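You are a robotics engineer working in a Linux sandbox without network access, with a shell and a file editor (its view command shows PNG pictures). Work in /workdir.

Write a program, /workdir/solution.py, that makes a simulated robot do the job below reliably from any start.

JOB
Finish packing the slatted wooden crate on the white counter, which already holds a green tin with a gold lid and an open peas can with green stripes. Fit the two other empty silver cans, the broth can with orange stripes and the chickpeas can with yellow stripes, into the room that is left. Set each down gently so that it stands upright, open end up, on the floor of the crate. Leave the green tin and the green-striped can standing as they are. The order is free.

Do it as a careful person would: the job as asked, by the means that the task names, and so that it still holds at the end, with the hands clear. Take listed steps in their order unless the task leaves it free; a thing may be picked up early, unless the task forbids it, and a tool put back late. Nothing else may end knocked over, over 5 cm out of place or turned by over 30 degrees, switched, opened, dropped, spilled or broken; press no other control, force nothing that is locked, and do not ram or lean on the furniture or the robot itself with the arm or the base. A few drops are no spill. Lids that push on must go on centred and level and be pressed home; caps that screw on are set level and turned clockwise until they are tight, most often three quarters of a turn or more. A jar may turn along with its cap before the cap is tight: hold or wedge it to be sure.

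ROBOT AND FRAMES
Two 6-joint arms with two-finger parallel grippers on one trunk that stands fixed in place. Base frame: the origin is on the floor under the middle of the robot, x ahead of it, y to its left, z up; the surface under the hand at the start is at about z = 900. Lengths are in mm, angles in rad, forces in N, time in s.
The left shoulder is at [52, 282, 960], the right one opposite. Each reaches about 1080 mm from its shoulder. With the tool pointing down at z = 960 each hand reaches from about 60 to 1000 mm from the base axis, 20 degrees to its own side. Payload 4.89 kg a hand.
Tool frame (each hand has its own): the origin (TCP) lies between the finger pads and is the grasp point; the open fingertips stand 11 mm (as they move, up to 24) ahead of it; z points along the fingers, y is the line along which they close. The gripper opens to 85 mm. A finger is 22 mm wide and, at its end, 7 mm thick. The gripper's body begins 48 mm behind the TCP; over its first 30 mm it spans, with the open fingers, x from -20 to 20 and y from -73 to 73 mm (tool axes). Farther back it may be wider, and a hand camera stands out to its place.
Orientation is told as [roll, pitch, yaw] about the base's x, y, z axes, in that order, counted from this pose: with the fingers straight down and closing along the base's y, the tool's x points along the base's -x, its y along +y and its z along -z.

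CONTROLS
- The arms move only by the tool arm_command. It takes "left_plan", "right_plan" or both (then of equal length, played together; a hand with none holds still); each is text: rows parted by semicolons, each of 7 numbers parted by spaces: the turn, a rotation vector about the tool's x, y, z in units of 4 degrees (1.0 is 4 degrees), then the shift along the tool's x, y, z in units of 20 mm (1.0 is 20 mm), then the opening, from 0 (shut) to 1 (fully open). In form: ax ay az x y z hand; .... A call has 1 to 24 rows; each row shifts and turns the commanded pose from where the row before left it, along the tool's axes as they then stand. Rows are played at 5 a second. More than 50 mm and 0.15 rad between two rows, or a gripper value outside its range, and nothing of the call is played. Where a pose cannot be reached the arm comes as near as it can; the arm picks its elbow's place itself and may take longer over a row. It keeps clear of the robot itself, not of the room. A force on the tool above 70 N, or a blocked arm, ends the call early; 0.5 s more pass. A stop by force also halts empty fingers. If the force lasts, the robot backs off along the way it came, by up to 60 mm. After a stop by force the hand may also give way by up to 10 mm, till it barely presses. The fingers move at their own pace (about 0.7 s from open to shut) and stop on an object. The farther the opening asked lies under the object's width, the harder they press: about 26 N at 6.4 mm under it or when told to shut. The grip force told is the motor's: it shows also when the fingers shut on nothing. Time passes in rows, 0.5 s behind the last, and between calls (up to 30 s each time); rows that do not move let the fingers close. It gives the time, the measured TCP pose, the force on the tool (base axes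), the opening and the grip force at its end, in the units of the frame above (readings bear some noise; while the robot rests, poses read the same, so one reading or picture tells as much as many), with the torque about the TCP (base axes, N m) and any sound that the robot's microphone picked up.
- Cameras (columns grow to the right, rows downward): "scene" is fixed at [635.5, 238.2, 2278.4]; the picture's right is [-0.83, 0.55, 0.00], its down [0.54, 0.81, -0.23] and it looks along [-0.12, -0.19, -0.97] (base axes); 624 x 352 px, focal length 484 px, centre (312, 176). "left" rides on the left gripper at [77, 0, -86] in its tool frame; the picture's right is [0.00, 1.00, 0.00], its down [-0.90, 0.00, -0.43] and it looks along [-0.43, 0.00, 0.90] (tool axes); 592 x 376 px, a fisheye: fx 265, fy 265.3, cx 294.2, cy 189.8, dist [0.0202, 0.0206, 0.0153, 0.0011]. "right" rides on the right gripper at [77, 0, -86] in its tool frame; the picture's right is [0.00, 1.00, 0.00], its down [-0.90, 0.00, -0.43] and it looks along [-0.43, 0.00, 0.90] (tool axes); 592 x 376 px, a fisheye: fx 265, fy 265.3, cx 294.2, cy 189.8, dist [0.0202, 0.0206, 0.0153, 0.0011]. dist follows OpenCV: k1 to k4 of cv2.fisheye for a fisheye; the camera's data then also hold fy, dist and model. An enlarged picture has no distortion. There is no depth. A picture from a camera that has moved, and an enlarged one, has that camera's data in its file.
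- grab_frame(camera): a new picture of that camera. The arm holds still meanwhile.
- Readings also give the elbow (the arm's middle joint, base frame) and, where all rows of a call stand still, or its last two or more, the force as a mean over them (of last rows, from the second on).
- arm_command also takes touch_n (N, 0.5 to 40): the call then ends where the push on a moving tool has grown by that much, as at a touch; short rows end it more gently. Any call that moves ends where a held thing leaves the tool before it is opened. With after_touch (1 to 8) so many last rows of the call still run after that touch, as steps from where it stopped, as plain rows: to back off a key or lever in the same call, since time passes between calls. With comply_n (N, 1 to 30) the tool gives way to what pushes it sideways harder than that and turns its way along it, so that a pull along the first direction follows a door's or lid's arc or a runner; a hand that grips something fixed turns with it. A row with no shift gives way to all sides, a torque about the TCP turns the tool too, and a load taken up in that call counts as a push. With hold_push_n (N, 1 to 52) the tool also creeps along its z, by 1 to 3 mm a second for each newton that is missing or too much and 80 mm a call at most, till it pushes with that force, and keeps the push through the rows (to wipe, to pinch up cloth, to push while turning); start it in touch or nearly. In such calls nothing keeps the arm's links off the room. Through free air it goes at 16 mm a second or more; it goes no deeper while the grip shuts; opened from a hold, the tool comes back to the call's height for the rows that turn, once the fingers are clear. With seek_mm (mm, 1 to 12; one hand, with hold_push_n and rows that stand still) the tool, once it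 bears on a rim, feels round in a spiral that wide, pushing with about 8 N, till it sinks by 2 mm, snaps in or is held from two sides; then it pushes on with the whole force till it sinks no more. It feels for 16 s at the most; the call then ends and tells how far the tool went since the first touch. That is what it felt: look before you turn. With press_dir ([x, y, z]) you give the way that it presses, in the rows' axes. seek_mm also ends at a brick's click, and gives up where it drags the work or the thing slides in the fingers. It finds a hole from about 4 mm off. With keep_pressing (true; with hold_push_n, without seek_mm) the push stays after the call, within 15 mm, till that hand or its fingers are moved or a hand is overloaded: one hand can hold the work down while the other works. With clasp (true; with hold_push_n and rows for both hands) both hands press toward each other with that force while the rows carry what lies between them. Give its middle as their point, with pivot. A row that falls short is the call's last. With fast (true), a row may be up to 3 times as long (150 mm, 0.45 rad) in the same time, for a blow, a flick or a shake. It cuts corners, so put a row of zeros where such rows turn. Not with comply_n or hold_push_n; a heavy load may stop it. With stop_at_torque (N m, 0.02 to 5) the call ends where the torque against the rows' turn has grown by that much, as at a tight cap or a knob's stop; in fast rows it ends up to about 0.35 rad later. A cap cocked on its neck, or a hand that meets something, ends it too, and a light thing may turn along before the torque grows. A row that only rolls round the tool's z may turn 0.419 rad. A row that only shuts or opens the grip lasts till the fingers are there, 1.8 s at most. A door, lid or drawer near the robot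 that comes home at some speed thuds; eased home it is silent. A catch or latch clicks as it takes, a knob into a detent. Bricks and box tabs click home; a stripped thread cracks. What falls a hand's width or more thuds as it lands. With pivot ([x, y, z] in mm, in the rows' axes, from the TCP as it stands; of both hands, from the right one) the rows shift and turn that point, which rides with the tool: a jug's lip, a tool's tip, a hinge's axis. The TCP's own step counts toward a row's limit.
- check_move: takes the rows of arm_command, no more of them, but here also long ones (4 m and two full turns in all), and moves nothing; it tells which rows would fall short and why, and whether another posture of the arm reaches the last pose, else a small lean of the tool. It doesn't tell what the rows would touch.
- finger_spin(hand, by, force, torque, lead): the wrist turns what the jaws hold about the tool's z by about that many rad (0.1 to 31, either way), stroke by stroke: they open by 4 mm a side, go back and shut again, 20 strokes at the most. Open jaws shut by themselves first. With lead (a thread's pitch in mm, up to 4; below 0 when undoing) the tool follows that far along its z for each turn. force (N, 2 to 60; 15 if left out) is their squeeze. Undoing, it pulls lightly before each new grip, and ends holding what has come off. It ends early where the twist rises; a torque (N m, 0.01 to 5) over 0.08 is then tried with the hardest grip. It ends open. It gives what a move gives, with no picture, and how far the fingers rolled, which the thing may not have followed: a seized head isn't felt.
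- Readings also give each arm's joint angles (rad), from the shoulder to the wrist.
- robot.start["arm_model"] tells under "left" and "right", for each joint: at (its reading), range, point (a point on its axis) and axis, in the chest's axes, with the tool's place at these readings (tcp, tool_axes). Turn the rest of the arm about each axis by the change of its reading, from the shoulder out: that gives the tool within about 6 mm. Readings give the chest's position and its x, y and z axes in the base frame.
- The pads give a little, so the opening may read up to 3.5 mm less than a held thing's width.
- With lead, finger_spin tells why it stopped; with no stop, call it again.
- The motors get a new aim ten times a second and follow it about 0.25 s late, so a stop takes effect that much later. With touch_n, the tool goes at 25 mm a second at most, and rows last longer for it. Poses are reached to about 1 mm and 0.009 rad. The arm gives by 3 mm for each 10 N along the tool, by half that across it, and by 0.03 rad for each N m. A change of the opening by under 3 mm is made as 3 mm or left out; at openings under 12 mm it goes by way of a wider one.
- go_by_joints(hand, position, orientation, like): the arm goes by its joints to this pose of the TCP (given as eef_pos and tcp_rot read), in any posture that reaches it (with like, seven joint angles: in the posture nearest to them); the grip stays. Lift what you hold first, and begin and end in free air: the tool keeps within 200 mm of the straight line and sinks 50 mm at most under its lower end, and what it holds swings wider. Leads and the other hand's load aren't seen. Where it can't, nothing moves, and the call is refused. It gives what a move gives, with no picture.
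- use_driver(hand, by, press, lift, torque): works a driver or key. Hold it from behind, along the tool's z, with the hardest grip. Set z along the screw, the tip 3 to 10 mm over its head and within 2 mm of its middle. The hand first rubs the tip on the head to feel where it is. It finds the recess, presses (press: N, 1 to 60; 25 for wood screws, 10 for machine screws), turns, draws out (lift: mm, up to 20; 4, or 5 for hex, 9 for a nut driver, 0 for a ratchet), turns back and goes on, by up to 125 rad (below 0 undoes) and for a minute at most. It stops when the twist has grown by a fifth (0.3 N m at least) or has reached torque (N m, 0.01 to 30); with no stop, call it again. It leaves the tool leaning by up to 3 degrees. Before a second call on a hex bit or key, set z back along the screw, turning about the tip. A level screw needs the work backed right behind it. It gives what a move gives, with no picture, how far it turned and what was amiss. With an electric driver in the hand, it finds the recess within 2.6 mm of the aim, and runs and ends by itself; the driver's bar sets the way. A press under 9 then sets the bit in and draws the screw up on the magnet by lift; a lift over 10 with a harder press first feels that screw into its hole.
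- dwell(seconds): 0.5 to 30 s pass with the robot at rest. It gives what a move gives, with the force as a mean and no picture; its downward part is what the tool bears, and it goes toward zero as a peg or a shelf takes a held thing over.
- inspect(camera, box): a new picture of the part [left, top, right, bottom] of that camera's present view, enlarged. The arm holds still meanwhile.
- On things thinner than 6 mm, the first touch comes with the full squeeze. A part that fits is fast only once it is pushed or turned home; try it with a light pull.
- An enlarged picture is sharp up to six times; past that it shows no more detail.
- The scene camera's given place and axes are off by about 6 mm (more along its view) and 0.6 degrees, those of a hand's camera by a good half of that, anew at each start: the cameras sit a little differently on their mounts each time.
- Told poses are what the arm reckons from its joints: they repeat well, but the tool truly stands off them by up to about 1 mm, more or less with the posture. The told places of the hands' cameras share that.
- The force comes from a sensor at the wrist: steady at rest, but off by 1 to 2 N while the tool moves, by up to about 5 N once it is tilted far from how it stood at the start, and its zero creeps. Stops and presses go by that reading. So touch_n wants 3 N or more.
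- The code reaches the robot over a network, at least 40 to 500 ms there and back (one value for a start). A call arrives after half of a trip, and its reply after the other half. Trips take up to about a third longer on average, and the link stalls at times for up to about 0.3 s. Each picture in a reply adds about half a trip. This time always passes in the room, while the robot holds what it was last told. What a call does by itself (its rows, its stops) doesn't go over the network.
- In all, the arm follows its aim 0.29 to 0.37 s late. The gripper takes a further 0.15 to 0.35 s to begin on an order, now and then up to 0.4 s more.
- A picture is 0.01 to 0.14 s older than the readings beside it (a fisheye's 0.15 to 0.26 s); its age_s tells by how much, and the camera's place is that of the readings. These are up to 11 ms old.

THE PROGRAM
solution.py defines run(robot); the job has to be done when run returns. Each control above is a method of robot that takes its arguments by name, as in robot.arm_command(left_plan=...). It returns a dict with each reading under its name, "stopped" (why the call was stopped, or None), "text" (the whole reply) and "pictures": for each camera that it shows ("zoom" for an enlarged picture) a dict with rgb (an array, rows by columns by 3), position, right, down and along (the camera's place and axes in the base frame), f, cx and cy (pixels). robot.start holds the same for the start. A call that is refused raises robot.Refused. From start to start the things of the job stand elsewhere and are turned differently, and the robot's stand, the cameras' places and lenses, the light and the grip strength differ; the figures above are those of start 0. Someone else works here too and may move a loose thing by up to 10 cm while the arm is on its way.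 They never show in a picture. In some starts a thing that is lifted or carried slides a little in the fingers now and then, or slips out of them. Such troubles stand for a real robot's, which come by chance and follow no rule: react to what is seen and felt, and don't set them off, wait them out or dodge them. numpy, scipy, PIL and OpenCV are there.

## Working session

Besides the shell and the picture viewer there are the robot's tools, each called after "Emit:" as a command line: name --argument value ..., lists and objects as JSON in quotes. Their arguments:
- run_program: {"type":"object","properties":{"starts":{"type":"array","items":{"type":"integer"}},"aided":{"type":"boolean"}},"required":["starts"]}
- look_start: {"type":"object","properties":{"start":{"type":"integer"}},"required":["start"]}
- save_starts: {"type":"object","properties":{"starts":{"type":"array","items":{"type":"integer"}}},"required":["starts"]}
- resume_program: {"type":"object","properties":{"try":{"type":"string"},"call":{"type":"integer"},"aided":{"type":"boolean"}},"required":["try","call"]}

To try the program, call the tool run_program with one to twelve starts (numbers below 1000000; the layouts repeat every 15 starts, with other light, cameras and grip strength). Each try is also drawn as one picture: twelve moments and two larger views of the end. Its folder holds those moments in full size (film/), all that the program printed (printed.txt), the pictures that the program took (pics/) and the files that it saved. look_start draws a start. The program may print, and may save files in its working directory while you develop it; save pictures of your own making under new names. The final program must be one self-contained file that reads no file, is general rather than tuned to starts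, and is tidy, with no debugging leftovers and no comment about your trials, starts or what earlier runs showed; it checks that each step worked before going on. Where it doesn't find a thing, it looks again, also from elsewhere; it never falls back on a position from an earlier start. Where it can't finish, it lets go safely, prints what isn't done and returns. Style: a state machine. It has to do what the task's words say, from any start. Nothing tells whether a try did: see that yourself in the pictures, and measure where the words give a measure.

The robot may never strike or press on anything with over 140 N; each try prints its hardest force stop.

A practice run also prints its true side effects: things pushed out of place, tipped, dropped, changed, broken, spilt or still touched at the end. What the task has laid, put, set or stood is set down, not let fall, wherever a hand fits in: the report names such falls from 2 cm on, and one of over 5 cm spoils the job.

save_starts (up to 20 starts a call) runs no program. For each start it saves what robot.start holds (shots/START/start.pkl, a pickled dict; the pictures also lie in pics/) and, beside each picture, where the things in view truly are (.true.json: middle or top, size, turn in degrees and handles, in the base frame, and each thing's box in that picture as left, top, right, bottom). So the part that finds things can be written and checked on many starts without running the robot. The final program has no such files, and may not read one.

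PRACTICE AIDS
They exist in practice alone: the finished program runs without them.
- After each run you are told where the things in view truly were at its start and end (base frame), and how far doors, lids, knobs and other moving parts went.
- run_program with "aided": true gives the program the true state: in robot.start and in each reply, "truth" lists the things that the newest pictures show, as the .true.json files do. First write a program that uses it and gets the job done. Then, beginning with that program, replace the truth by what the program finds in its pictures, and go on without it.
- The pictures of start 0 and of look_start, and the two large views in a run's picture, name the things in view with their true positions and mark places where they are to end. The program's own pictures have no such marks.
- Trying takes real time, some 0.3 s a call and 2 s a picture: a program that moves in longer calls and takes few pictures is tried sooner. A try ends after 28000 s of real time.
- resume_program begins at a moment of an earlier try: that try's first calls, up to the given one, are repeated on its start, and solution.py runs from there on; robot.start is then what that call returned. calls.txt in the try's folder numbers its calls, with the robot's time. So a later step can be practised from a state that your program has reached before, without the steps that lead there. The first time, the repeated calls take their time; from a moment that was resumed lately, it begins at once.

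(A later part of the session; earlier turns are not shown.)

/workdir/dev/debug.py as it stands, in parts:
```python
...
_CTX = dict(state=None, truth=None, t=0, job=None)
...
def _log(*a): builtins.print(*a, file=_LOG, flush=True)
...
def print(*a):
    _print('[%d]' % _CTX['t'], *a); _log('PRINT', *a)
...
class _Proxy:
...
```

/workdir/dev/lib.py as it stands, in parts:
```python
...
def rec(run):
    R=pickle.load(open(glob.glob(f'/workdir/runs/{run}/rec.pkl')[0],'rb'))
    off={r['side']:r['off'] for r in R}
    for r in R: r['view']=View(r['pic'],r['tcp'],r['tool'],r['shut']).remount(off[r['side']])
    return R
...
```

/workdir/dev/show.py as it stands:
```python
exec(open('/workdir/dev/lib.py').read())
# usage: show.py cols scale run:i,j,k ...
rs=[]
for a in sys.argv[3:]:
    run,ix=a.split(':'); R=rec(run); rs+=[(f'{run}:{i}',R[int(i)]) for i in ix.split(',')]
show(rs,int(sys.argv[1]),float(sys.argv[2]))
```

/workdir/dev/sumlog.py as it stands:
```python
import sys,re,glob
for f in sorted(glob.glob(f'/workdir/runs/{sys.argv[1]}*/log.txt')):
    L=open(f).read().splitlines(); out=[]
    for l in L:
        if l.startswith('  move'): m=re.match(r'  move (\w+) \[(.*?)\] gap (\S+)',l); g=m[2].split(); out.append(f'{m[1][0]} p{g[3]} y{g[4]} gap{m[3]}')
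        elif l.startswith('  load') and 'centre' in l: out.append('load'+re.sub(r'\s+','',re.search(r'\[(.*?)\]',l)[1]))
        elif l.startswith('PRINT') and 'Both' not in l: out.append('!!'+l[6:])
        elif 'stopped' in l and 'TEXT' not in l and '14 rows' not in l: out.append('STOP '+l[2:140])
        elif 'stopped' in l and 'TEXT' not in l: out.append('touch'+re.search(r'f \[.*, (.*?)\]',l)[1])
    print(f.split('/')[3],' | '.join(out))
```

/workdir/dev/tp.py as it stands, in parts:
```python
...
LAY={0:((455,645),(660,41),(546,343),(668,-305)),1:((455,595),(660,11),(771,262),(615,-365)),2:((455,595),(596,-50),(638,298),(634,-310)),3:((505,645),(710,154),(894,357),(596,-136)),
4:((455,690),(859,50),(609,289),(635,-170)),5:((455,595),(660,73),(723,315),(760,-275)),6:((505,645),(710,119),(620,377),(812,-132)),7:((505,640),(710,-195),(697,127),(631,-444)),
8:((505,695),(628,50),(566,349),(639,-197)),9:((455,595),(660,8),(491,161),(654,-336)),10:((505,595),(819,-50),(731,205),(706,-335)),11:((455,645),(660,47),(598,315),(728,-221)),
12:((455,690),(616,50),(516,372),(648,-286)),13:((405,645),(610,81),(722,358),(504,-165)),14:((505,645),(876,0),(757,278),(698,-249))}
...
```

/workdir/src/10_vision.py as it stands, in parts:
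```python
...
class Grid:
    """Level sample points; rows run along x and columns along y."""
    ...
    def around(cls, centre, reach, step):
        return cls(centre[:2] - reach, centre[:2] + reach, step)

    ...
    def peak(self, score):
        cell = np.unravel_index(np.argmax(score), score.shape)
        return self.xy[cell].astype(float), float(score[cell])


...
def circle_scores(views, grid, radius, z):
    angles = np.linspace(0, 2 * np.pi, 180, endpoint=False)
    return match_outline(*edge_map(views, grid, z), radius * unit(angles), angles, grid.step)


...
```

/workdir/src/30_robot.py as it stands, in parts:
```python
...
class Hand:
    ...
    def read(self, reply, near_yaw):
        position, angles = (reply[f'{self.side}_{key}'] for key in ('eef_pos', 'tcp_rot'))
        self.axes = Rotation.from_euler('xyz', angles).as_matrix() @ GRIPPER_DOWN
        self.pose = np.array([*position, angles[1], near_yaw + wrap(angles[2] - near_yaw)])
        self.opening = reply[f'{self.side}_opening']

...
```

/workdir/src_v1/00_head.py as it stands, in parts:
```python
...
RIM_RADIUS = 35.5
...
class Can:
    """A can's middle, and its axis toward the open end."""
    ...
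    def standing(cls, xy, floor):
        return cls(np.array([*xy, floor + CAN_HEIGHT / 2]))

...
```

Emit:
run_program --starts '[64,79,74,70,65,66,67,68,69,71,72,73]'

```text
start 64: the program ran to its end; ended at 182 s after 97 calls; force stops 0; side effects: none; picture: runs/012_start64/film.png
truly, at the start (base frame, mm): empty can middle [635.0, -170.0, 955.0], turned -57.0 degrees; crate top [859.0, 50.0, 912.0], turned -90.0 degrees; empty can middle [609.0, 289.0, 955.0], turned 170.0 degrees; empty can middle [809.0, 170.0, 967.0], turned -90.0 degrees; tea tin middle [904.0, 165.0, 969.0], turned -90.0 degrees
truly, at the end (base frame, mm): empty can middle [821.0, -1.0, 967.0], turned -58.0 degrees; crate top [859.0, 50.0, 912.0], turned -90.0 degrees; empty can middle [898.0, -26.0, 967.0], turned 140.0 degrees; empty can middle [809.0, 170.0, 967.0], turned -90.0 degrees; tea tin middle [904.0, 165.0, 969.0], turned -90.0 degrees
truly, parts that move: left cafe curtain slides from 0 (shut) to 300 (open) mm: 0 at the start, 0 to 0 on the way, 0 at the end; grinder switch turns from -28 (shut) to 28 (open) degrees: -28 at the start, -28 to -28 on the way, -28 at the end; tea drawer slides from 0 (shut) to 400 (open) mm: 0 at the start, 0 to 0 on the way, 0 at the end; cutlery top drawer slides from 0 (shut) to 400 (open) mm: 0 at the start, 0 to 0 on the way, 0 at the end
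[181] Both cans stand in the crate.

start 79: the program ran to its end; ended at 188 s after 100 calls; force stops 0; side effects: none; picture: runs/012_start79/film.png
truly, at the start (base frame, mm): empty can middle [635.0, -170.0, 955.0], turned -57.0 degrees; crate top [859.0, 50.0, 912.0], turned -90.0 degrees; empty can middle [609.0, 289.0, 955.0], turned 170.0 degrees; empty can middle [809.0, 170.0, 967.0], turned -90.0 degrees; tea tin middle [904.0, 165.0, 969.0], turned -90.0 degrees; tin lid middle [904.0, 165.0, 1024.0], turned -90.0 degrees
truly, at the end (base frame, mm): empty can middle [846.0, -25.0, 967.0], turned -41.0 degrees; crate top [859.0, 50.0, 912.0], turned -90.0 degrees; empty can middle [901.0, 58.0, 967.0], turned 170.0 degrees; empty can middle [809.0, 170.0, 967.0], turned -90.0 degrees; tea tin middle [904.0, 165.0, 969.0], turned -90.0 degrees
truly, parts that move: left cafe curtain slides from 0 (shut) to 300 (open) mm: 0 at the start, 0 to 0 on the way, 0 at the end; grinder switch turns from -28 (shut) to 28 (open) degrees: -28 at the start, -28 to -28 on the way, -28 at the end; tea drawer slides from 0 (shut) to 400 (open) mm: 0 at the start, 0 to 0 on the way, 0 at the end; cutlery top drawer slides from 0 (shut) to 400 (open) mm: 0 at the start, 0 to 0 on the way, 0 at the end
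[187] Both cans stand in the crate.

start 74: the program ran to its end; ended at 309 s after 156 calls; force stops 0; side effects: none; picture: runs/012_start74/film.png
truly, at the start (base frame, mm): empty can middle [698.0, -249.0, 955.0], turned 145.0 degrees; crate top [876.0, 0.0, 912.0], turned -90.0 degrees; empty can middle [757.0, 278.0, 955.0], turned -103.0 degrees; empty can middle [826.0, 120.0, 967.0], turned -90.0 degrees; tea tin middle [921.0, 115.0, 969.0], turned -90.0 degrees; tin lid middle [921.0, 115.0, 1024.0], turned -90.0 degrees; dosing cup middle [850.0, 545.0, 939.0], turned -90.0 degrees; tea drawer middle [723.0, 315.0, 754.0], slid to 0.0 (shut 0.0, open 400.0); grinder switch middle [920.0, 484.0, 954.0], turned to -28.0 degrees (shut -28.0, open 28.0); coffee grinder middle [880.0, 545.0, 988.0], turned -90.0 degrees; cutlery top drawer middle [724.0, -185.0, 754.0], slid to 0.0 (shut 0.0, open 400.0)
truly, at the end (base frame, mm): empty can middle [859.0, -4.0, 967.0], turned 140.0 degrees; crate top [876.0, 0.0, 912.0], turned -90.0 degrees; empty can middle [915.0, -90.0, 967.0], turned -105.0 degrees; empty can middle [826.0, 120.0, 967.0], turned -90.0 degrees; tea tin middle [921.0, 115.0, 969.0], turned -90.0 degrees
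truly, parts that move: tea drawer slides from 0 (shut) to 400 (open) mm: 0 at the start, 0 to 0 on the way, 0 at the end; grinder switch turns from -28 (shut) to 28 (open) degrees: -28 at the start, -28 to -28 on the way, -28 at the end; cutlery top drawer slides from 0 (shut) to 400 (open) mm: 0 at the start, 0 to 0 on the way, 0 at the end; left cafe curtain slides from 0 (shut) to 300 (open) mm: 0 at the start, 0 to 0 on the way, 0 at the end
[56] The can is no longer there.
[87] The can is no longer there.
[116] The can is no longer there.
[143] The can is no longer there.
[308] Both cans stand in the crate.

start 70: the program ran to its end; ended at 197 s after 102 calls; force stops 0; side effects: none; picture: runs/012_start70/film.png
truly, at the start (base frame, mm): empty can middle [706.0, -335.0, 955.0], turned -106.0 degrees; crate top [819.0, -50.0, 912.0], turned -90.0 degrees; empty can middle [731.0, 205.0, 955.0], turned -53.0 degrees; empty can middle [769.0, 70.0, 967.0], turned -90.0 degrees; tea tin middle [864.0, 65.0, 969.0], turned -90.0 degrees; tin lid middle [864.0, 65.0, 1024.0], turned -90.0 degrees
truly, at the end (base frame, mm): empty can middle [860.0, -124.0, 967.0], turned -91.0 degrees; crate top [819.0, -50.0, 912.0], turned -90.0 degrees; empty can middle [777.0, -71.0, 967.0], turned 67.0 degrees; empty can middle [769.0, 70.0, 967.0], turned -90.0 degrees; tea tin middle [864.0, 65.0, 969.0], turned -90.0 degrees
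truly, parts that move: cutlery top drawer slides from 0 (shut) to 400 (open) mm: 0 at the start, 0 to 0 on the way, 0 at the end; left cafe curtain slides from 0 (shut) to 300 (open) mm: 0 at the start, 0 to 0 on the way, 0 at the end; left sink window crank turns from 0 (shut) to 1440 (open) degrees: 0 at the start, 0 to 0 on the way, 0 at the end; tea drawer slides from 0 (shut) to 400 (open) mm: 0 at the start, 0 to 0 on the way, 0 at the end
[197] Both cans stand in the crate.

start 65: the program ran to its end; ended at 220 s after 94 calls; force stops 0; side effects: none; picture: runs/012_start65/film.png
truly, at the start (base frame, mm): empty can middle [760.0, -275.0, 955.0], turned -2.0 degrees; crate top [660.0, 73.0, 912.0], turned -90.0 degrees; empty can middle [723.0, 315.0, 955.0], turned 160.0 degrees; empty can middle [610.0, 193.0, 967.0], turned -90.0 degrees; tea tin middle [705.0, 188.0, 969.0], turned -90.0 degrees; tin lid middle [705.0, 188.0, 1024.0], turned -90.0 degrees; slatted crate middle [660.0, 73.0, 970.0], turned -90.0 degrees
truly, at the end (base frame, mm): empty can middle [660.0, 77.0, 967.0], turned 43.0 degrees; crate top [660.0, 73.0, 912.0], turned -90.0 degrees; empty can middle [659.0, -32.0, 967.0], turned 161.0 degrees; empty can middle [610.0, 193.0, 967.0], turned -90.0 degrees; tea tin middle [705.0, 188.0, 969.0], turned -90.0 degrees
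truly, parts that move: grinder switch turns from -28 (shut) to 28 (open) degrees: -28 at the start, -28 to -28 on the way, -28 at the end; cutlery top drawer slides from 0 (shut) to 400 (open) mm: 0 at the start, 0 to 0 on the way, 0 at the end; left sink window crank turns from 0 (shut) to 1440 (open) degrees: 0 at the start, 0 to 0 on the way, 0 at the end; left cafe curtain slides from 0 (shut) to 300 (open) mm: 0 at the start, 0 to 0 on the way, 0 at the end; tea drawer slides from 0 (shut) to 400 (open) mm: 0 at the start, 0 to 0 on the way, 0 at the end
[219] Both cans stand in the crate.

start 66: the program ran to its end; ended at 190 s after 96 calls; force stops 0; side effects: none; picture: runs/012_start66/film.png
truly, at the start (base frame, mm): empty can middle [812.0, -132.0, 955.0], turned 118.0 degrees; crate top [710.0, 119.0, 912.0], turned -90.0 degrees; empty can middle [620.0, 377.0, 955.0], turned 46.0 degrees; empty can middle [660.0, 239.0, 967.0], turned -90.0 degrees; tea tin middle [755.0, 234.0, 969.0], turned -90.0 degrees; tin lid middle [755.0, 234.0, 1024.0], turned -90.0 degrees; dosing cup middle [850.0, 545.0, 939.0], turned -90.0 degrees; coffee grinder middle [880.0, 545.0, 988.0], turned -90.0 degrees; slatted crate middle [710.0, 119.0, 970.0], turned -90.0 degrees; grinder switch middle [920.0, 484.0, 954.0], turned to -28.0 degrees (shut -28.0, open 28.0)
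truly, at the end (base frame, mm): empty can middle [723.0, 123.0, 967.0], turned 117.0 degrees; crate top [710.0, 119.0, 912.0], turned -90.0 degrees; empty can middle [708.0, 16.0, 967.0], turned 46.0 degrees; empty can middle [660.0, 239.0, 967.0], turned -90.0 degrees; tea tin middle [755.0, 234.0, 969.0], turned -90.0 degrees
truly, parts that move: grinder switch turns from -28 (shut) to 28 (open) degrees: -28 at the start, -28 to -28 on the way, -28 at the end; tea drawer slides from 0 (shut) to 400 (open) mm: 0 at the start, 0 to 0 on the way, 0 at the end; coffee maker switch turns from -28 (shut) to 28 (open) degrees: -28 at the start, -28 to -28 on the way, -28 at the end; cutlery top drawer slides from 0 (shut) to 400 (open) mm: 0 at the start, 0 to 0 on the way, 0 at the end
[189] Both cans stand in the crate.

start 67: the program ran to its end; ended at 217 s after 93 calls; force stops 0; side effects: none; picture: runs/012_start67/film.png
truly, at the start (base frame, mm): empty can middle [631.0, -444.0, 955.0], turned -46.0 degrees; crate top [710.0, -195.0, 912.0], turned -90.0 degrees; empty can middle [697.0, 127.0, 955.0], turned -10.0 degrees; empty can middle [660.0, -75.0, 967.0], turned -90.0 degrees; tea tin middle [755.0, -80.0, 969.0], turned -90.0 degrees; slatted crate middle [710.0, -195.0, 970.0], turned -90.0 degrees; tin lid middle [755.0, -80.0, 1024.0], turned -90.0 degrees
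truly, at the end (base frame, mm): empty can middle [708.0, -189.0, 967.0], turned -42.0 degrees; crate top [710.0, -195.0, 912.0], turned -90.0 degrees; empty can middle [706.0, -299.0, 967.0], turned -8.0 degrees; empty can middle [660.0, -75.0, 967.0], turned -90.0 degrees; tea tin middle [755.0, -80.0, 969.0], turned -90.0 degrees
truly, parts that move: cutlery top drawer slides from 0 (shut) to 400 (open) mm: 0 at the start, 0 to 0 on the way, 0 at the end; left cafe curtain slides from 0 (shut) to 300 (open) mm: 0 at the start, 0 to 0 on the way, 0 at the end; tea drawer slides from 0 (shut) to 400 (open) mm: 0 at the start, 0 to 0 on the way, 0 at the end
[215] Both cans stand in the crate.

start 68: the program ran to its end; ended at 181 s after 94 calls; force stops 0; side effects: none; picture: runs/012_start68/film.png
truly, at the start (base frame, mm): empty can middle [639.0, -197.0, 955.0], turned -103.0 degrees; crate top [628.0, 50.0, 912.0], turned -90.0 degrees; empty can middle [566.0, 349.0, 955.0], turned -12.0 degrees; empty can middle [578.0, 170.0, 967.0], turned -90.0 degrees; tea tin middle [673.0, 165.0, 969.0], turned -90.0 degrees; tin lid middle [673.0, 165.0, 1024.0], turned -90.0 degrees; slatted crate middle [628.0, 50.0, 970.0], turned -90.0 degrees
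truly, at the end (base frame, mm): empty can middle [626.0, 68.0, 967.0], turned -105.0 degrees; crate top [628.0, 50.0, 912.0], turned -90.0 degrees; empty can middle [626.0, -42.0, 967.0], turned -12.0 degrees; empty can middle [578.0, 170.0, 967.0], turned -90.0 degrees; tea tin middle [673.0, 165.0, 969.0], turned -90.0 degrees
truly, parts that move: tea drawer slides from 0 (shut) to 400 (open) mm: 0 at the start, 0 to 0 on the way, 0 at the end; grinder switch turns from -28 (shut) to 28 (open) degrees: -28 at the start, -28 to -28 on the way, -28 at the end; cutlery top drawer slides from 0 (shut) to 400 (open) mm: 0 at the start, 0 to 0 on the way, 0 at the end
[180] Both cans stand in the crate.

start 69: the program ran to its end; ended at 180 s after 93 calls; force stops 0; side effects: none; picture: runs/012_start69/film.png
truly, at the start (base frame, mm): empty can middle [654.0, -336.0, 955.0], turned 41.0 degrees; crate top [660.0, 8.0, 912.0], turned -90.0 degrees; empty can middle [491.0, 161.0, 955.0], turned -102.0 degrees; empty can middle [610.0, 128.0, 967.0], turned -90.0 degrees; tea tin middle [705.0, 123.0, 969.0], turned -90.0 degrees; tin lid middle [705.0, 123.0, 1024.0], turned -90.0 degrees; slatted crate middle [660.0, 8.0, 970.0], turned -90.0 degrees; cutlery top drawer middle [674.0, -235.0, 754.0], slid to 0.0 (shut 0.0, open 400.0)
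truly, at the end (base frame, mm): empty can middle [663.0, 13.0, 967.0], turned 42.0 degrees; crate top [660.0, 8.0, 912.0], turned -90.0 degrees; empty can middle [661.0, -95.0, 967.0], turned -163.0 degrees; empty can middle [610.0, 128.0, 967.0], turned -90.0 degrees; tea tin middle [705.0, 123.0, 969.0], turned -90.0 degrees
truly, parts that move: cutlery top drawer slides from 0 (shut) to 400 (open) mm: 0 at the start, 0 to 0 on the way, 0 at the end; tea drawer slides from 0 (shut) to 400 (open) mm: 0 at the start, 0 to 0 on the way, 0 at the end
[179] Both cans stand in the crate.

start 71: the program ran to its end; ended at 168 s after 95 calls; force stops 0; side effects: none; picture: runs/012_start71/film.png
truly, at the start (base frame, mm): empty can middle [728.0, -221.0, 955.0], turned -17.0 degrees; crate top [660.0, 47.0, 912.0], turned -90.0 degrees; empty can middle [598.0, 315.0, 955.0], turned -90.0 degrees; empty can middle [610.0, 167.0, 967.0], turned -90.0 degrees; tea tin middle [705.0, 162.0, 969.0], turned -90.0 degrees; tin lid middle [705.0, 162.0, 1024.0], turned -90.0 degrees; slatted crate middle [660.0, 47.0, 970.0], turned -90.0 degrees; cutlery top drawer middle [674.0, -185.0, 754.0], slid to 0.0 (shut 0.0, open 400.0)
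truly, at the end (base frame, mm): empty can middle [660.0, 54.0, 967.0], turned -2.0 degrees; crate top [660.0, 47.0, 912.0], turned -90.0 degrees; empty can middle [660.0, -58.0, 967.0], turned -90.0 degrees; empty can middle [610.0, 167.0, 967.0], turned -90.0 degrees; tea tin middle [705.0, 162.0, 969.0], turned -90.0 degrees
truly, parts that move: cutlery top drawer slides from 0 (shut) to 400 (open) mm: 0 at the start, 0 to 0 on the way, 0 at the end; tea drawer slides from 0 (shut) to 400 (open) mm: 0 at the start, 0 to 0 on the way, 0 at the end; grinder switch turns from -28 (shut) to 28 (open) degrees: -28 at the start, -28 to -28 on the way, -28 at the end
[168] Both cans stand in the crate.

start 72: the program ran to its end; ended at 176 s after 93 calls; force stops 0; side effects: none; picture: runs/012_start72/film.png
truly, at the start (base frame, mm): empty can middle [648.0, -286.0, 955.0], turned 47.0 degrees; crate top [616.0, 50.0, 912.0], turned -90.0 degrees; empty can middle [516.0, 372.0, 955.0], turned -179.0 degrees; empty can middle [566.0, 170.0, 967.0], turned -90.0 degrees; tea tin middle [661.0, 165.0, 969.0], turned -90.0 degrees; tin lid middle [661.0, 165.0, 1024.0], turned -90.0 degrees; slatted crate middle [616.0, 50.0, 970.0], turned -90.0 degrees; cutlery top drawer middle [674.0, -135.0, 754.0], slid to 0.0 (shut 0.0, open 400.0)
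truly, at the end (base frame, mm): empty can middle [617.0, -54.0, 967.0], turned 47.0 degrees; crate top [616.0, 50.0, 912.0], turned -90.0 degrees; empty can middle [619.0, 55.0, 967.0], turned 176.0 degrees; empty can middle [566.0, 170.0, 967.0], turned -90.0 degrees; tea tin middle [661.0, 165.0, 969.0], turned -90.0 degrees
truly, parts that move: cutlery top drawer slides from 0 (shut) to 400 (open) mm: 0 at the start, 0 to 0 on the way, 0 at the end; tea drawer slides from 0 (shut) to 400 (open) mm: 0 at the start, 0 to 0 on the way, 0 at the end; grinder switch turns from -28 (shut) to 28 (open) degrees: -28 at the start, -28 to -28 on the way, -28 at the end
[175] Both cans stand in the crate.

start 73: the program ran to its end; ended at 195 s after 96 calls; force stops 0; side effects: none; picture: runs/012_start73/film.png
truly, at the start (base frame, mm): empty can middle [504.0, -165.0, 955.0], turned -168.0 degrees; crate top [610.0, 81.0, 912.0], turned -90.0 degrees; empty can middle [722.0, 358.0, 955.0], turned 126.0 degrees; empty can middle [560.0, 201.0, 967.0], turned -90.0 degrees; tea tin middle [655.0, 196.0, 969.0], turned -90.0 degrees; tin lid middle [655.0, 196.0, 1024.0], turned -90.0 degrees; slatted crate middle [610.0, 81.0, 970.0], turned -90.0 degrees; dosing cup middle [750.0, 545.0, 939.0], turned -90.0 degrees; grinder switch middle [820.0, 484.0, 954.0], turned to -28.0 degrees (shut -28.0, open 28.0); coffee grinder middle [780.0, 545.0, 988.0], turned -90.0 degrees; tea drawer middle [623.0, 315.0, 754.0], slid to 0.0 (shut 0.0, open 400.0); cutlery top drawer middle [624.0, -185.0, 754.0], slid to 0.0 (shut 0.0, open 400.0)
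truly, at the end (base frame, mm): empty can middle [609.0, 87.0, 967.0], turned -169.0 degrees; crate top [610.0, 81.0, 912.0], turned -90.0 degrees; empty can middle [608.0, -21.0, 967.0], turned 66.0 degrees; empty can middle [560.0, 201.0, 967.0], turned -90.0 degrees; tea tin middle [655.0, 196.0, 969.0], turned -90.0 degrees
truly, parts that move: grinder switch turns from -28 (shut) to 28 (open) degrees: -28 at the start, -28 to -28 on the way, -28 at the end; tea drawer slides from 0 (shut) to 400 (open) mm: 0 at the start, 0 to 0 on the way, 0 at the end; cutlery top drawer slides from 0 (shut) to 400 (open) mm: 0 at the start, 0 to 0 on the way, 0 at the end; left cafe curtain slides from 0 (shut) to 300 (open) mm: 0 at the start, 0 to 0 on the way, 0 at the end
[194] Both cans stand in the crate.
```

```bash
cd /workdir && python3 dev/sumlog.py 012 | cut -c1-420; grep -n -A6 "^APPROACH" runs/012_start74/log.txt | grep look | head; grep -E "scene|move" runs/012_start74/log.txt | cut -c1-330
```

```text
012_start64 l p0.6 y-2.62 gap12 | load-18.99,0.,27.76 | touch2.4 | load-17.6,0.,27.5 | r p-0.6 y0. gap8 | load18.43,2.,26.94 | touch1.6 | load17.86,2.,26.11
012_start65 r p-0.25 y0.79 gap25 | load5.22,0.,24.47 | touch0.1 | load4.,0.,23.75 | l p0. y-1.31 gap19 | load-1.,0.,25. | touch-0.1 | load-1.,0.,24.
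012_start66 l p0. y-1.31 gap25 | load0.,0.,26. | touch0.3 | load0.,0.,26. | r p0.4 y-2.09 gap25 | load-8.86,2.,23.54 | touch0.9 | load-8.72,0.,25.77
012_start67 r p0. y1.31 gap25 | load1.,0.,25. | touch0.5 | load2.,0.,25. | r p0. y-1.31 gap20 | load0.,2.,25. | touch0.9 | load0.,2.,25.
012_start68 l p0. y-1.05 gap25 | load-2.,0.,25. | touch0.0 | load-2.,0.,25. | r p0. y1.31 gap21 | load0.,0.,25. | touch0.9 | load0.,0.,26.
012_start69 r p0. y1.05 gap25 | load0.,0.,24. | touch0.9 | load0.,0.,24. | r p0. y-0.26 gap25 | load1.,0.,25. | touch0.9 | load2.,0.,24.
012_start70 r p0.4 y2.36 gap22 | load-10.18,0.,24.07 | touch0.6 | load-9.79,0.,23.15 | l p0.4 y1.05 gap17 | load-9.64,0.,25.38 | touch0.5 | load-8.72,0.,25.77
012_start71 l p0. y-1.31 gap25 | load-1.,0.,25. | touch0.5 | load-1.,0.,25. | r p0.25 y-1.83 gap25 | load-5.69,-0.,22.28 | touch1.5 | load-5.69,-0.,22.28
012_start72 l p0. y1.05 gap25 | load1.,0.,24. | touch1.0 | load1.,0.,24. | r p0. y-1.31 gap25 | load0.,0.,25. | touch1.0 | load0.,0.,25.
012_start73 r p0. y1.05 gap25 | load0.,0.,26. | touch1.5 | load0.,0.,25. | l p0.25 y2.62 gap23 | load-5.94,-0.,23.25 | touch0.7 | load-5.94,-0.,23.25
012_start74 l p-0.6 y-0.79 gap16 | !!The can is no longer there. | l p-0.6 y-0.79 gap16 | !!The can is no longer there. | l p-0.6 y-0.79 gap16 | !!The can is no longer there. | l p-0.6 y-0.79 gap16 | !!The can is no longer there. | l p-0.6 y-0.79 gap16 | load17.86,2.,26.11 | touch1.8 | load17.86,2.,26.11 | r p0.5 y2.88 gap17 | load-15.9,-0.,24.92 | touch0.9 | load-15.42,-0.,24.05
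012_start79 l p0.6 y-2.62 gap11 | load-17.3,0.,25.29 | touch2.5 | load-17.86,0.,26.11 | r p0.5 y2.88 gap14 | load-15.02,-0.,25.4 | touch-0.5 | load-14.14,-0.,25.88
38-  look 12 left [] cam in tool [ 77.34   0.33 -85.43]
61-  look 19 left [] cam in tool [ 77.54   0.05 -85.49]
84-  look 26 left [] cam in tool [ 77.21   1.4  -84.75]
107-  look 33 left [] cam in tool [ 77.28   0.64 -85.52]
130-  look 40 left [] cam in tool [ 77.31   0.18 -85.49]
186-  look 52 right [] cam in tool [ 76.5    0.02 -85.77]
  scene Frame(origin=array([504., 642.]), angle=np.float64(0.0)) Frame(origin=array([872.5,   2.5]), angle=np.float64(1.5707963267948966)) None [] [array([ 0. , -1.8,  0.9]), array([-1.5,  2.1,  3.3])]
  scene Frame(origin=array([504., 642.]), angle=np.float64(0.0)) Frame(origin=array([872.5,   1. ]), angle=np.float64(1.5707963267948966)) [917.5 117. ] [(array([824.5, 122. , 967. ]), array([0., 0., 1.])), (array([754. , 279.5, 955. ]), array([0., 0., 1.])), (array([ 696.5, -245.5,  955. ]), array([0., 0., 1.]))] [array([ 0. , 
  move left [754.   279.5  985.64  -0.6   -0.79] gap 16 drop [913. -88.] [ 913.    -88.    997.64   -0.6    -0.79  806.19   18.81 1157.64   -0.6    -0.79]
  scene Frame(origin=array([504., 642.]), angle=np.float64(0.0)) Frame(origin=array([875.,   1.]), angle=np.float64(1.5707963267948966)) [917. 116.] [(array([824., 122., 967.]), array([0., 0., 1.])), (array([754. , 279.5, 955. ]), array([0., 0., 1.])), (array([ 696.5, -245.5,  955. ]), array([0., 0., 1.]))] [array([ 0. , -1.8,  
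  move left [754.   279.5  985.64  -0.6   -0.79] gap 16 drop [915.5 -88. ] [ 915.5   -88.    997.64   -0.6    -0.79  808.69   18.81 1157.64   -0.6    -0.79]
  scene Frame(origin=array([504., 642.]), angle=np.float64(0.0)) Frame(origin=array([873.5,   1. ]), angle=np.float64(1.5707963267948966)) [916.5 115. ] [(array([824.5, 121. , 967. ]), array([0., 0., 1.])), (array([754. , 279.5, 955. ]), array([0., 0., 1.])), (array([ 694. , -250.5,  955. ]), array([0., 0., 1.]))] [array([ 0. , 
  move left [754.   279.5  985.64  -0.6   -0.79] gap 16 drop [914. -88.] [ 914.    -88.    997.64   -0.6    -0.79  807.19   18.81 1157.64   -0.6    -0.79]
  scene Frame(origin=array([504., 642.]), angle=np.float64(0.0)) Frame(origin=array([873.5,   2.5]), angle=np.float64(1.5707963267948966)) [917.5 116.5] [(array([824.5, 122.5, 967. ]), array([0., 0., 1.])), (array([754. , 279.5, 955. ]), array([0., 0., 1.])), (array([ 696.5, -248. ,  955. ]), array([0., 0., 1.]))] [array([ 0. , 
  move left [754.   279.5  985.64  -0.6   -0.79] gap 16 drop [914.  -86.5] [ 914.    -86.5   997.64   -0.6    -0.79  807.19   20.31 1157.64   -0.6    -0.79]
  scene Frame(origin=array([504., 642.]), angle=np.float64(0.0)) Frame(origin=array([875. ,   2.5]), angle=np.float64(1.5707963267948966)) [917.  115.5] [(array([824. , 122.5, 967. ]), array([0., 0., 1.])), (array([754. , 279.5, 955. ]), array([0., 0., 1.])), (array([ 696.5, -245.5,  955. ]), array([0., 0., 1.]))] [array([ 0. , 
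  move left [754.   279.5  985.64  -0.6   -0.79] gap 16 drop [915.5 -86.5] [ 915.5   -86.5   997.64   -0.6    -0.79  808.69   20.31 1157.64   -0.6    -0.79]
  scene Frame(origin=array([504., 642.]), angle=np.float64(0.0)) Frame(origin=array([875.,   4.]), angle=np.float64(1.5707963267948966)) [918. 116.] [(array([824., 123., 967.]), array([0., 0., 1.])), (array([913., -87., 967.]), array([0., 0., 1.])), (array([ 696.5, -248. ,  955. ]), array([0., 0., 1.]))] [array([ 0. , -1.8,  0.9
  move right [ 696.5  -248.    983.49    0.5     2.88] gap 17 drop [861.5  -4. ] [ 861.5    -4.    995.49    0.5     2.88  817.81    7.71 1155.49    0.5     2.88]
  scene Frame(origin=array([504., 642.]), angle=np.float64(0.0)) Frame(origin=array([875.,   1.]), angle=np.float64(1.5707963267948966)) [918. 115.] [(array([824., 121., 967.]), array([0., 0., 1.])), (array([857.,  -1., 967.]), array([0., 0., 1.])), (array([913., -88., 967.]), array([0., 0., 1.]))] [array([ 0. , -1.8,  0.9]), ar
```

```bash
cd /workdir && python3 dev/show.py 2 1 012_start74:12,19,40,41 && cat > dev/t8.py <<'E'
exec(open('dev/lib.py').read())
R=rec('012_start74'); can=Can.standing((754,279.5),900)
for i in(12,19,26,33,40):
    g=Grid.around(can.centre,170,2.); s=circle_scores([R[i]['view']],g,RIM_RADIUS,1010); print(g.peak(s), s.shape)
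E
python3 dev/t8.py
```

```text
(array([754. , 281.5]), 0.3528115153312683) (170, 170)
(array([754. , 281.5]), 0.3457811176776886) (170, 170)
(array([756. , 281.5]), 0.3533509075641632) (170, 170)
(array([756. , 281.5]), 0.33082568645477295) (170, 170)
(array([754. , 279.5]), 0.3428514301776886) (170, 170)
```

View /workdir/t.png

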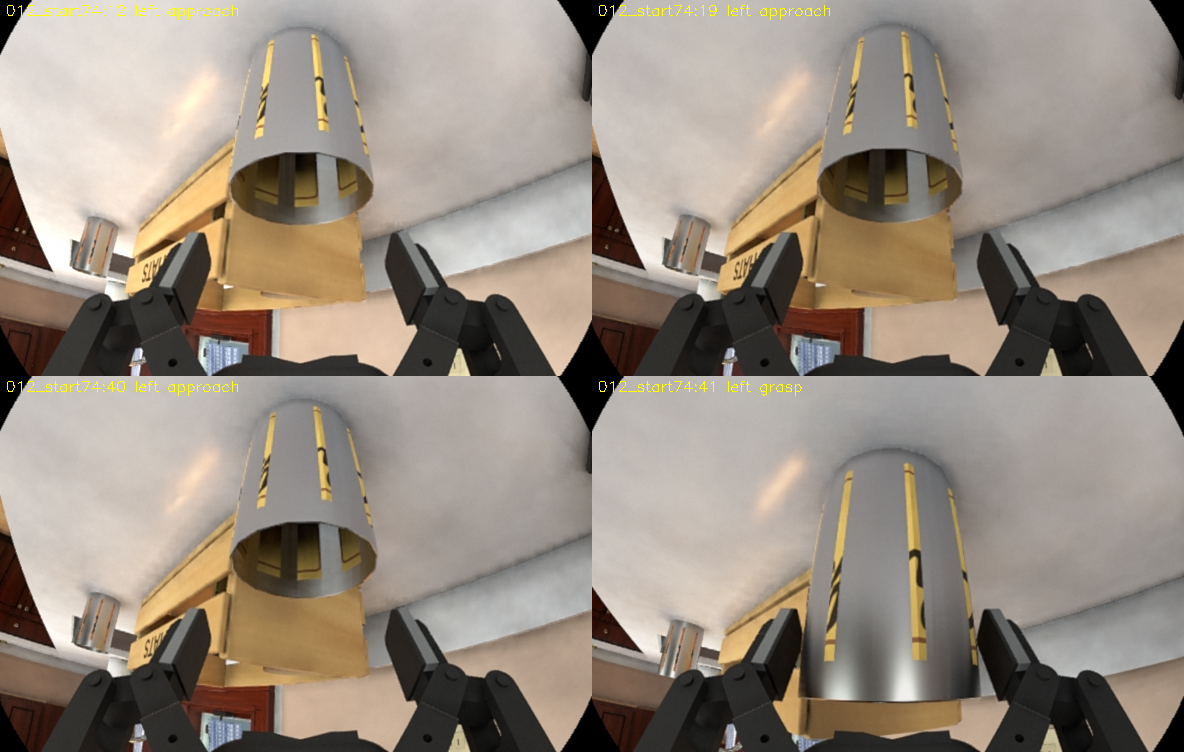

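```bash
cd /workdir && cat > dev/te.py <<'E'
import sys,re,glob,numpy as np
exec(open('dev/tp.py').read().split('def scene_of')[0].split("LAY=")[1].join(['LAY=','']))
for f in sorted(glob.glob(f'/workdir/runs/{sys.argv[1]}*/log.txt')):
    k=int(re.search(r'start(\d+)',f)[1]); r,c,a,b=LAY[k%15]; out=[]
    for l in open(f):
        if l.startswith('  scene'):
            m=re.findall(r'origin=array\(\[(.*?)\]\), angle=(?:np.float64\()?([-\d.e]+)',l)
            o=np.array(eval(m[1][0]))-c; out.append('(%.0f,%.0f,%.1f)'%(*o,np.degrees(float(m[1][1]))-90))
            e=np.array(eval(m[0][0]))-r
    print(k,k%15,'corner',e,np.degrees(float(m[0][1])).round(1),' '.join(out[:6]))
E
python3 dev/te.py 01[012]
```

```text
45 0 corner [ 5. -7.] 0.0 (2,0,0.0) (0,0,0.0) (0,0,0.0) (0,0,0.0)
46 1 corner [ 1. -1.] 0.0 (0,1,0.0) (0,1,0.0) (-1,1,0.0) (0,0,0.0)
47 2 corner [ 5. -5.] 0.0 (2,0,0.0) (-2,0,-0.5) (2,0,0.5) (-1,0,0.0)
48 3 corner [-1. -7.] 0.0 (2,-1,0.0) (-0,0,0.0) (-2,-1,0.0) (0,0,0.0)
49 4 corner [ 9.9  -1.84] -0.5 (2,-0,0.0) (1,-1,0.0) (1,1,0.0) (1,-0,0.0)
50 5 corner [ 1. -9.] 0.0 (0,-2,0.0) (2,-2,0.0) (2,-1,0.5) (2,-2,0.0)
51 6 corner [-1. -3.] 0.0 (0,-2,0.0) (-2,-0,0.0) (-2,-0,0.0) (-2,-2,0.0)
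52 7 corner [-1.  2.] 0.0 (-2,-1,0.0) (-2,-2,0.0) (-0,-2,0.0) (-0,-2,-0.5)
53 8 corner [ -9.73 -11.11] 0.5 (-2,0,0.5) (1,-1,-0.5) (-2,-1,0.0) (-2,-1,0.0)
54 9 corner [ 1. -5.] 0.0 (0,-0,0.0) (2,-0,0.0) (2,1,0.0) (2,1,0.0)
55 10 corner [-1. -5.] 0.0 (0,-4,0.0) (2,-2,0.0) (0,-4,0.0) (0,-4,0.0)
56 11 corner [ 1. -7.] 0.0 (-1,-0,0.0) (-2,-2,0.0) (-1,-2,0.0) (-2,-2,0.0)
57 12 corner [ 8.05 -7.82] -0.5 (-2,-1,-0.5) (1,-1,0.0) (-1,-2,0.0) (1,-1,0.0)
58 13 corner [-1. -7.] 0.0 (0,-2,0.0) (-0,-1,0.0) (-0,-2,0.0) (-0,-2,0.0)
59 14 corner [ -1. -11.] 0.0 (0,-3,0.0) (-1,-2,0.0) (-1,-2,0.0) (-1,-2,0.0)
60 0 corner [  1. -11.] 0.0 (0,-1,0.0) (2,-1,0.0) (2,-1,0.0) (2,-1,0.0)
61 1 corner [ 1. -5.] 0.0 (-1,-2,0.0) (-1,-0,0.0) (-2,-0,0.0) (-2,-0,0.0)
62 2 corner [ 1. -5.] 0.0 (0,-2,0.0) (-5,-2,0.0) (-2,-4,0.0) (-0,-4,0.0)
63 3 corner [-1. -7.] 0.0 (0,-1,0.0) (0,-1,0.0) (0,-1,0.0) (0,-1,0.0)
64 4 corner [ 1. -4.] 0.0 (0,-2,0.5) (-2,-4,0.0) (0,-2,0.0) (0,-2,0.0) (-2,-2,0.0) (-2,-2,0.0)
64 4 corner [ 1. -8.] 0.0 (-3,-2,1.0) (0,-2,0.0) (0,-2,0.0) (0,-2,0.0)
65 5 corner [ 1. -9.] 0.0 (-1,-2,0.0) (-1,-1,0.0) (-1,-2,0.0) (-1,-2,0.0)
66 6 corner [-1. -3.] 0.0 (-0,-0,0.0) (-0,-0,0.0) (1,-0,0.0) (1,-0,0.0)
67 7 corner [-1. -2.] 0.0 (-2,-2,0.0) (-2,0,0.0) (-2,0,0.0) (-2,0,0.0)
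68 8 corner [-13.76 -11.11] 0.5 (-1,-3,0.0) (-1,-4,0.5) (-1,-2,0.0) (-1,-4,0.5)
69 9 corner [ 1. -5.] 0.0 (0,-2,0.0) (3,-2,0.0) (0,0,0.0) (4,-2,0.0)
70 10 corner [-1. -5.] 0.0 (2,0,0.0) (0,2,0.0) (0,0,0.0) (2,0,0.0)
71 11 corner [ 1. -3.] 0.0 (0,1,0.0) (0,-0,0.0) (0,4,0.0) (0,0,0.0)
72 12 corner [ 5. -4.] 0.0 (0,-1,0.0) (2,-2,0.0) (0,-1,0.0) (2,-2,0.0)
73 13 corner [-9.42 -9.1 ] 0.5 (1,0,0.0) (-1,0,0.0) (-1,-1,0.0) (-1,-1,0.0)
74 14 corner [-1. -3.] 0.0 (-4,2,0.0) (-4,1,0.0) (-1,1,0.0) (-2,1,0.0) (-2,2,0.0) (-1,2,0.0)
79 4 corner [5. 0.] 0.0 (4,0,0.0) (1,2,0.0) (2,0,0.0) (2,-2,0.0)
```

```bash
cd /workdir && cat build.sh && cat > dev/inject.py <<'E'

# ---- development: open the fingers once in mid-carry, to practise the recovery
_INJ = dict(done=False, rng=None, calls=0)
_getattr = _Proxy.__getattr__
def _getattr2(s, name):
    f = _getattr(s, name)
    if name != 'arm_command': return f
    def call(**k):
        if _INJ['rng'] is None:
            _INJ['rng'] = np.random.default_rng(int(s.start['pictures']['scene']['rgb'].sum()))
        key = 'left_plan' if 'left_plan' in k else 'right_plan'
        rows = [r.split() for r in k[key].split(';')]
        if _CTX['state'] == 'carry' and not _INJ['done'] and len(rows) > 4 and _INJ['rng'].random() < 0.75:
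            _INJ['done'] = True
            i = _INJ['rng'].integers(0, len(rows) - 3)
            rows = rows[:i + 4]
            for r in rows[i:]: r[-1] = '1'
            _log('INJECT at row', i)
            f(**{**k, key: '; '.join(' '.join(r) for r in rows)})
            d = dict(f(**{key: '0 0 0 0 0 0 0'})); d['stopped'] = 'injected'
            return d
        return f(**k)
    return call
_Proxy.__getattr__ = _getattr2
E
cat > build.sh <<'E'
#!/bin/bash
# ./build.sh [dev [extra harness files...]]
cd /workdir
cat src/*.py > solution.py
if [ "$1" = dev ]; then shift; cat dev/debug.py "$@" >> solution.py; fi
python3 -m py_compile solution.py && wc -l solution.py
E
./build.sh dev dev/inject.py
```

```text
#!/bin/bash
cd /workdir; cat src/*.py > solution.py; [ "$1" = dev ] && cat dev/debug.py >> solution.py; python -c "import ast;ast.parse(open('solution.py').read())"; wc -l solution.py
1185 solution.py
```

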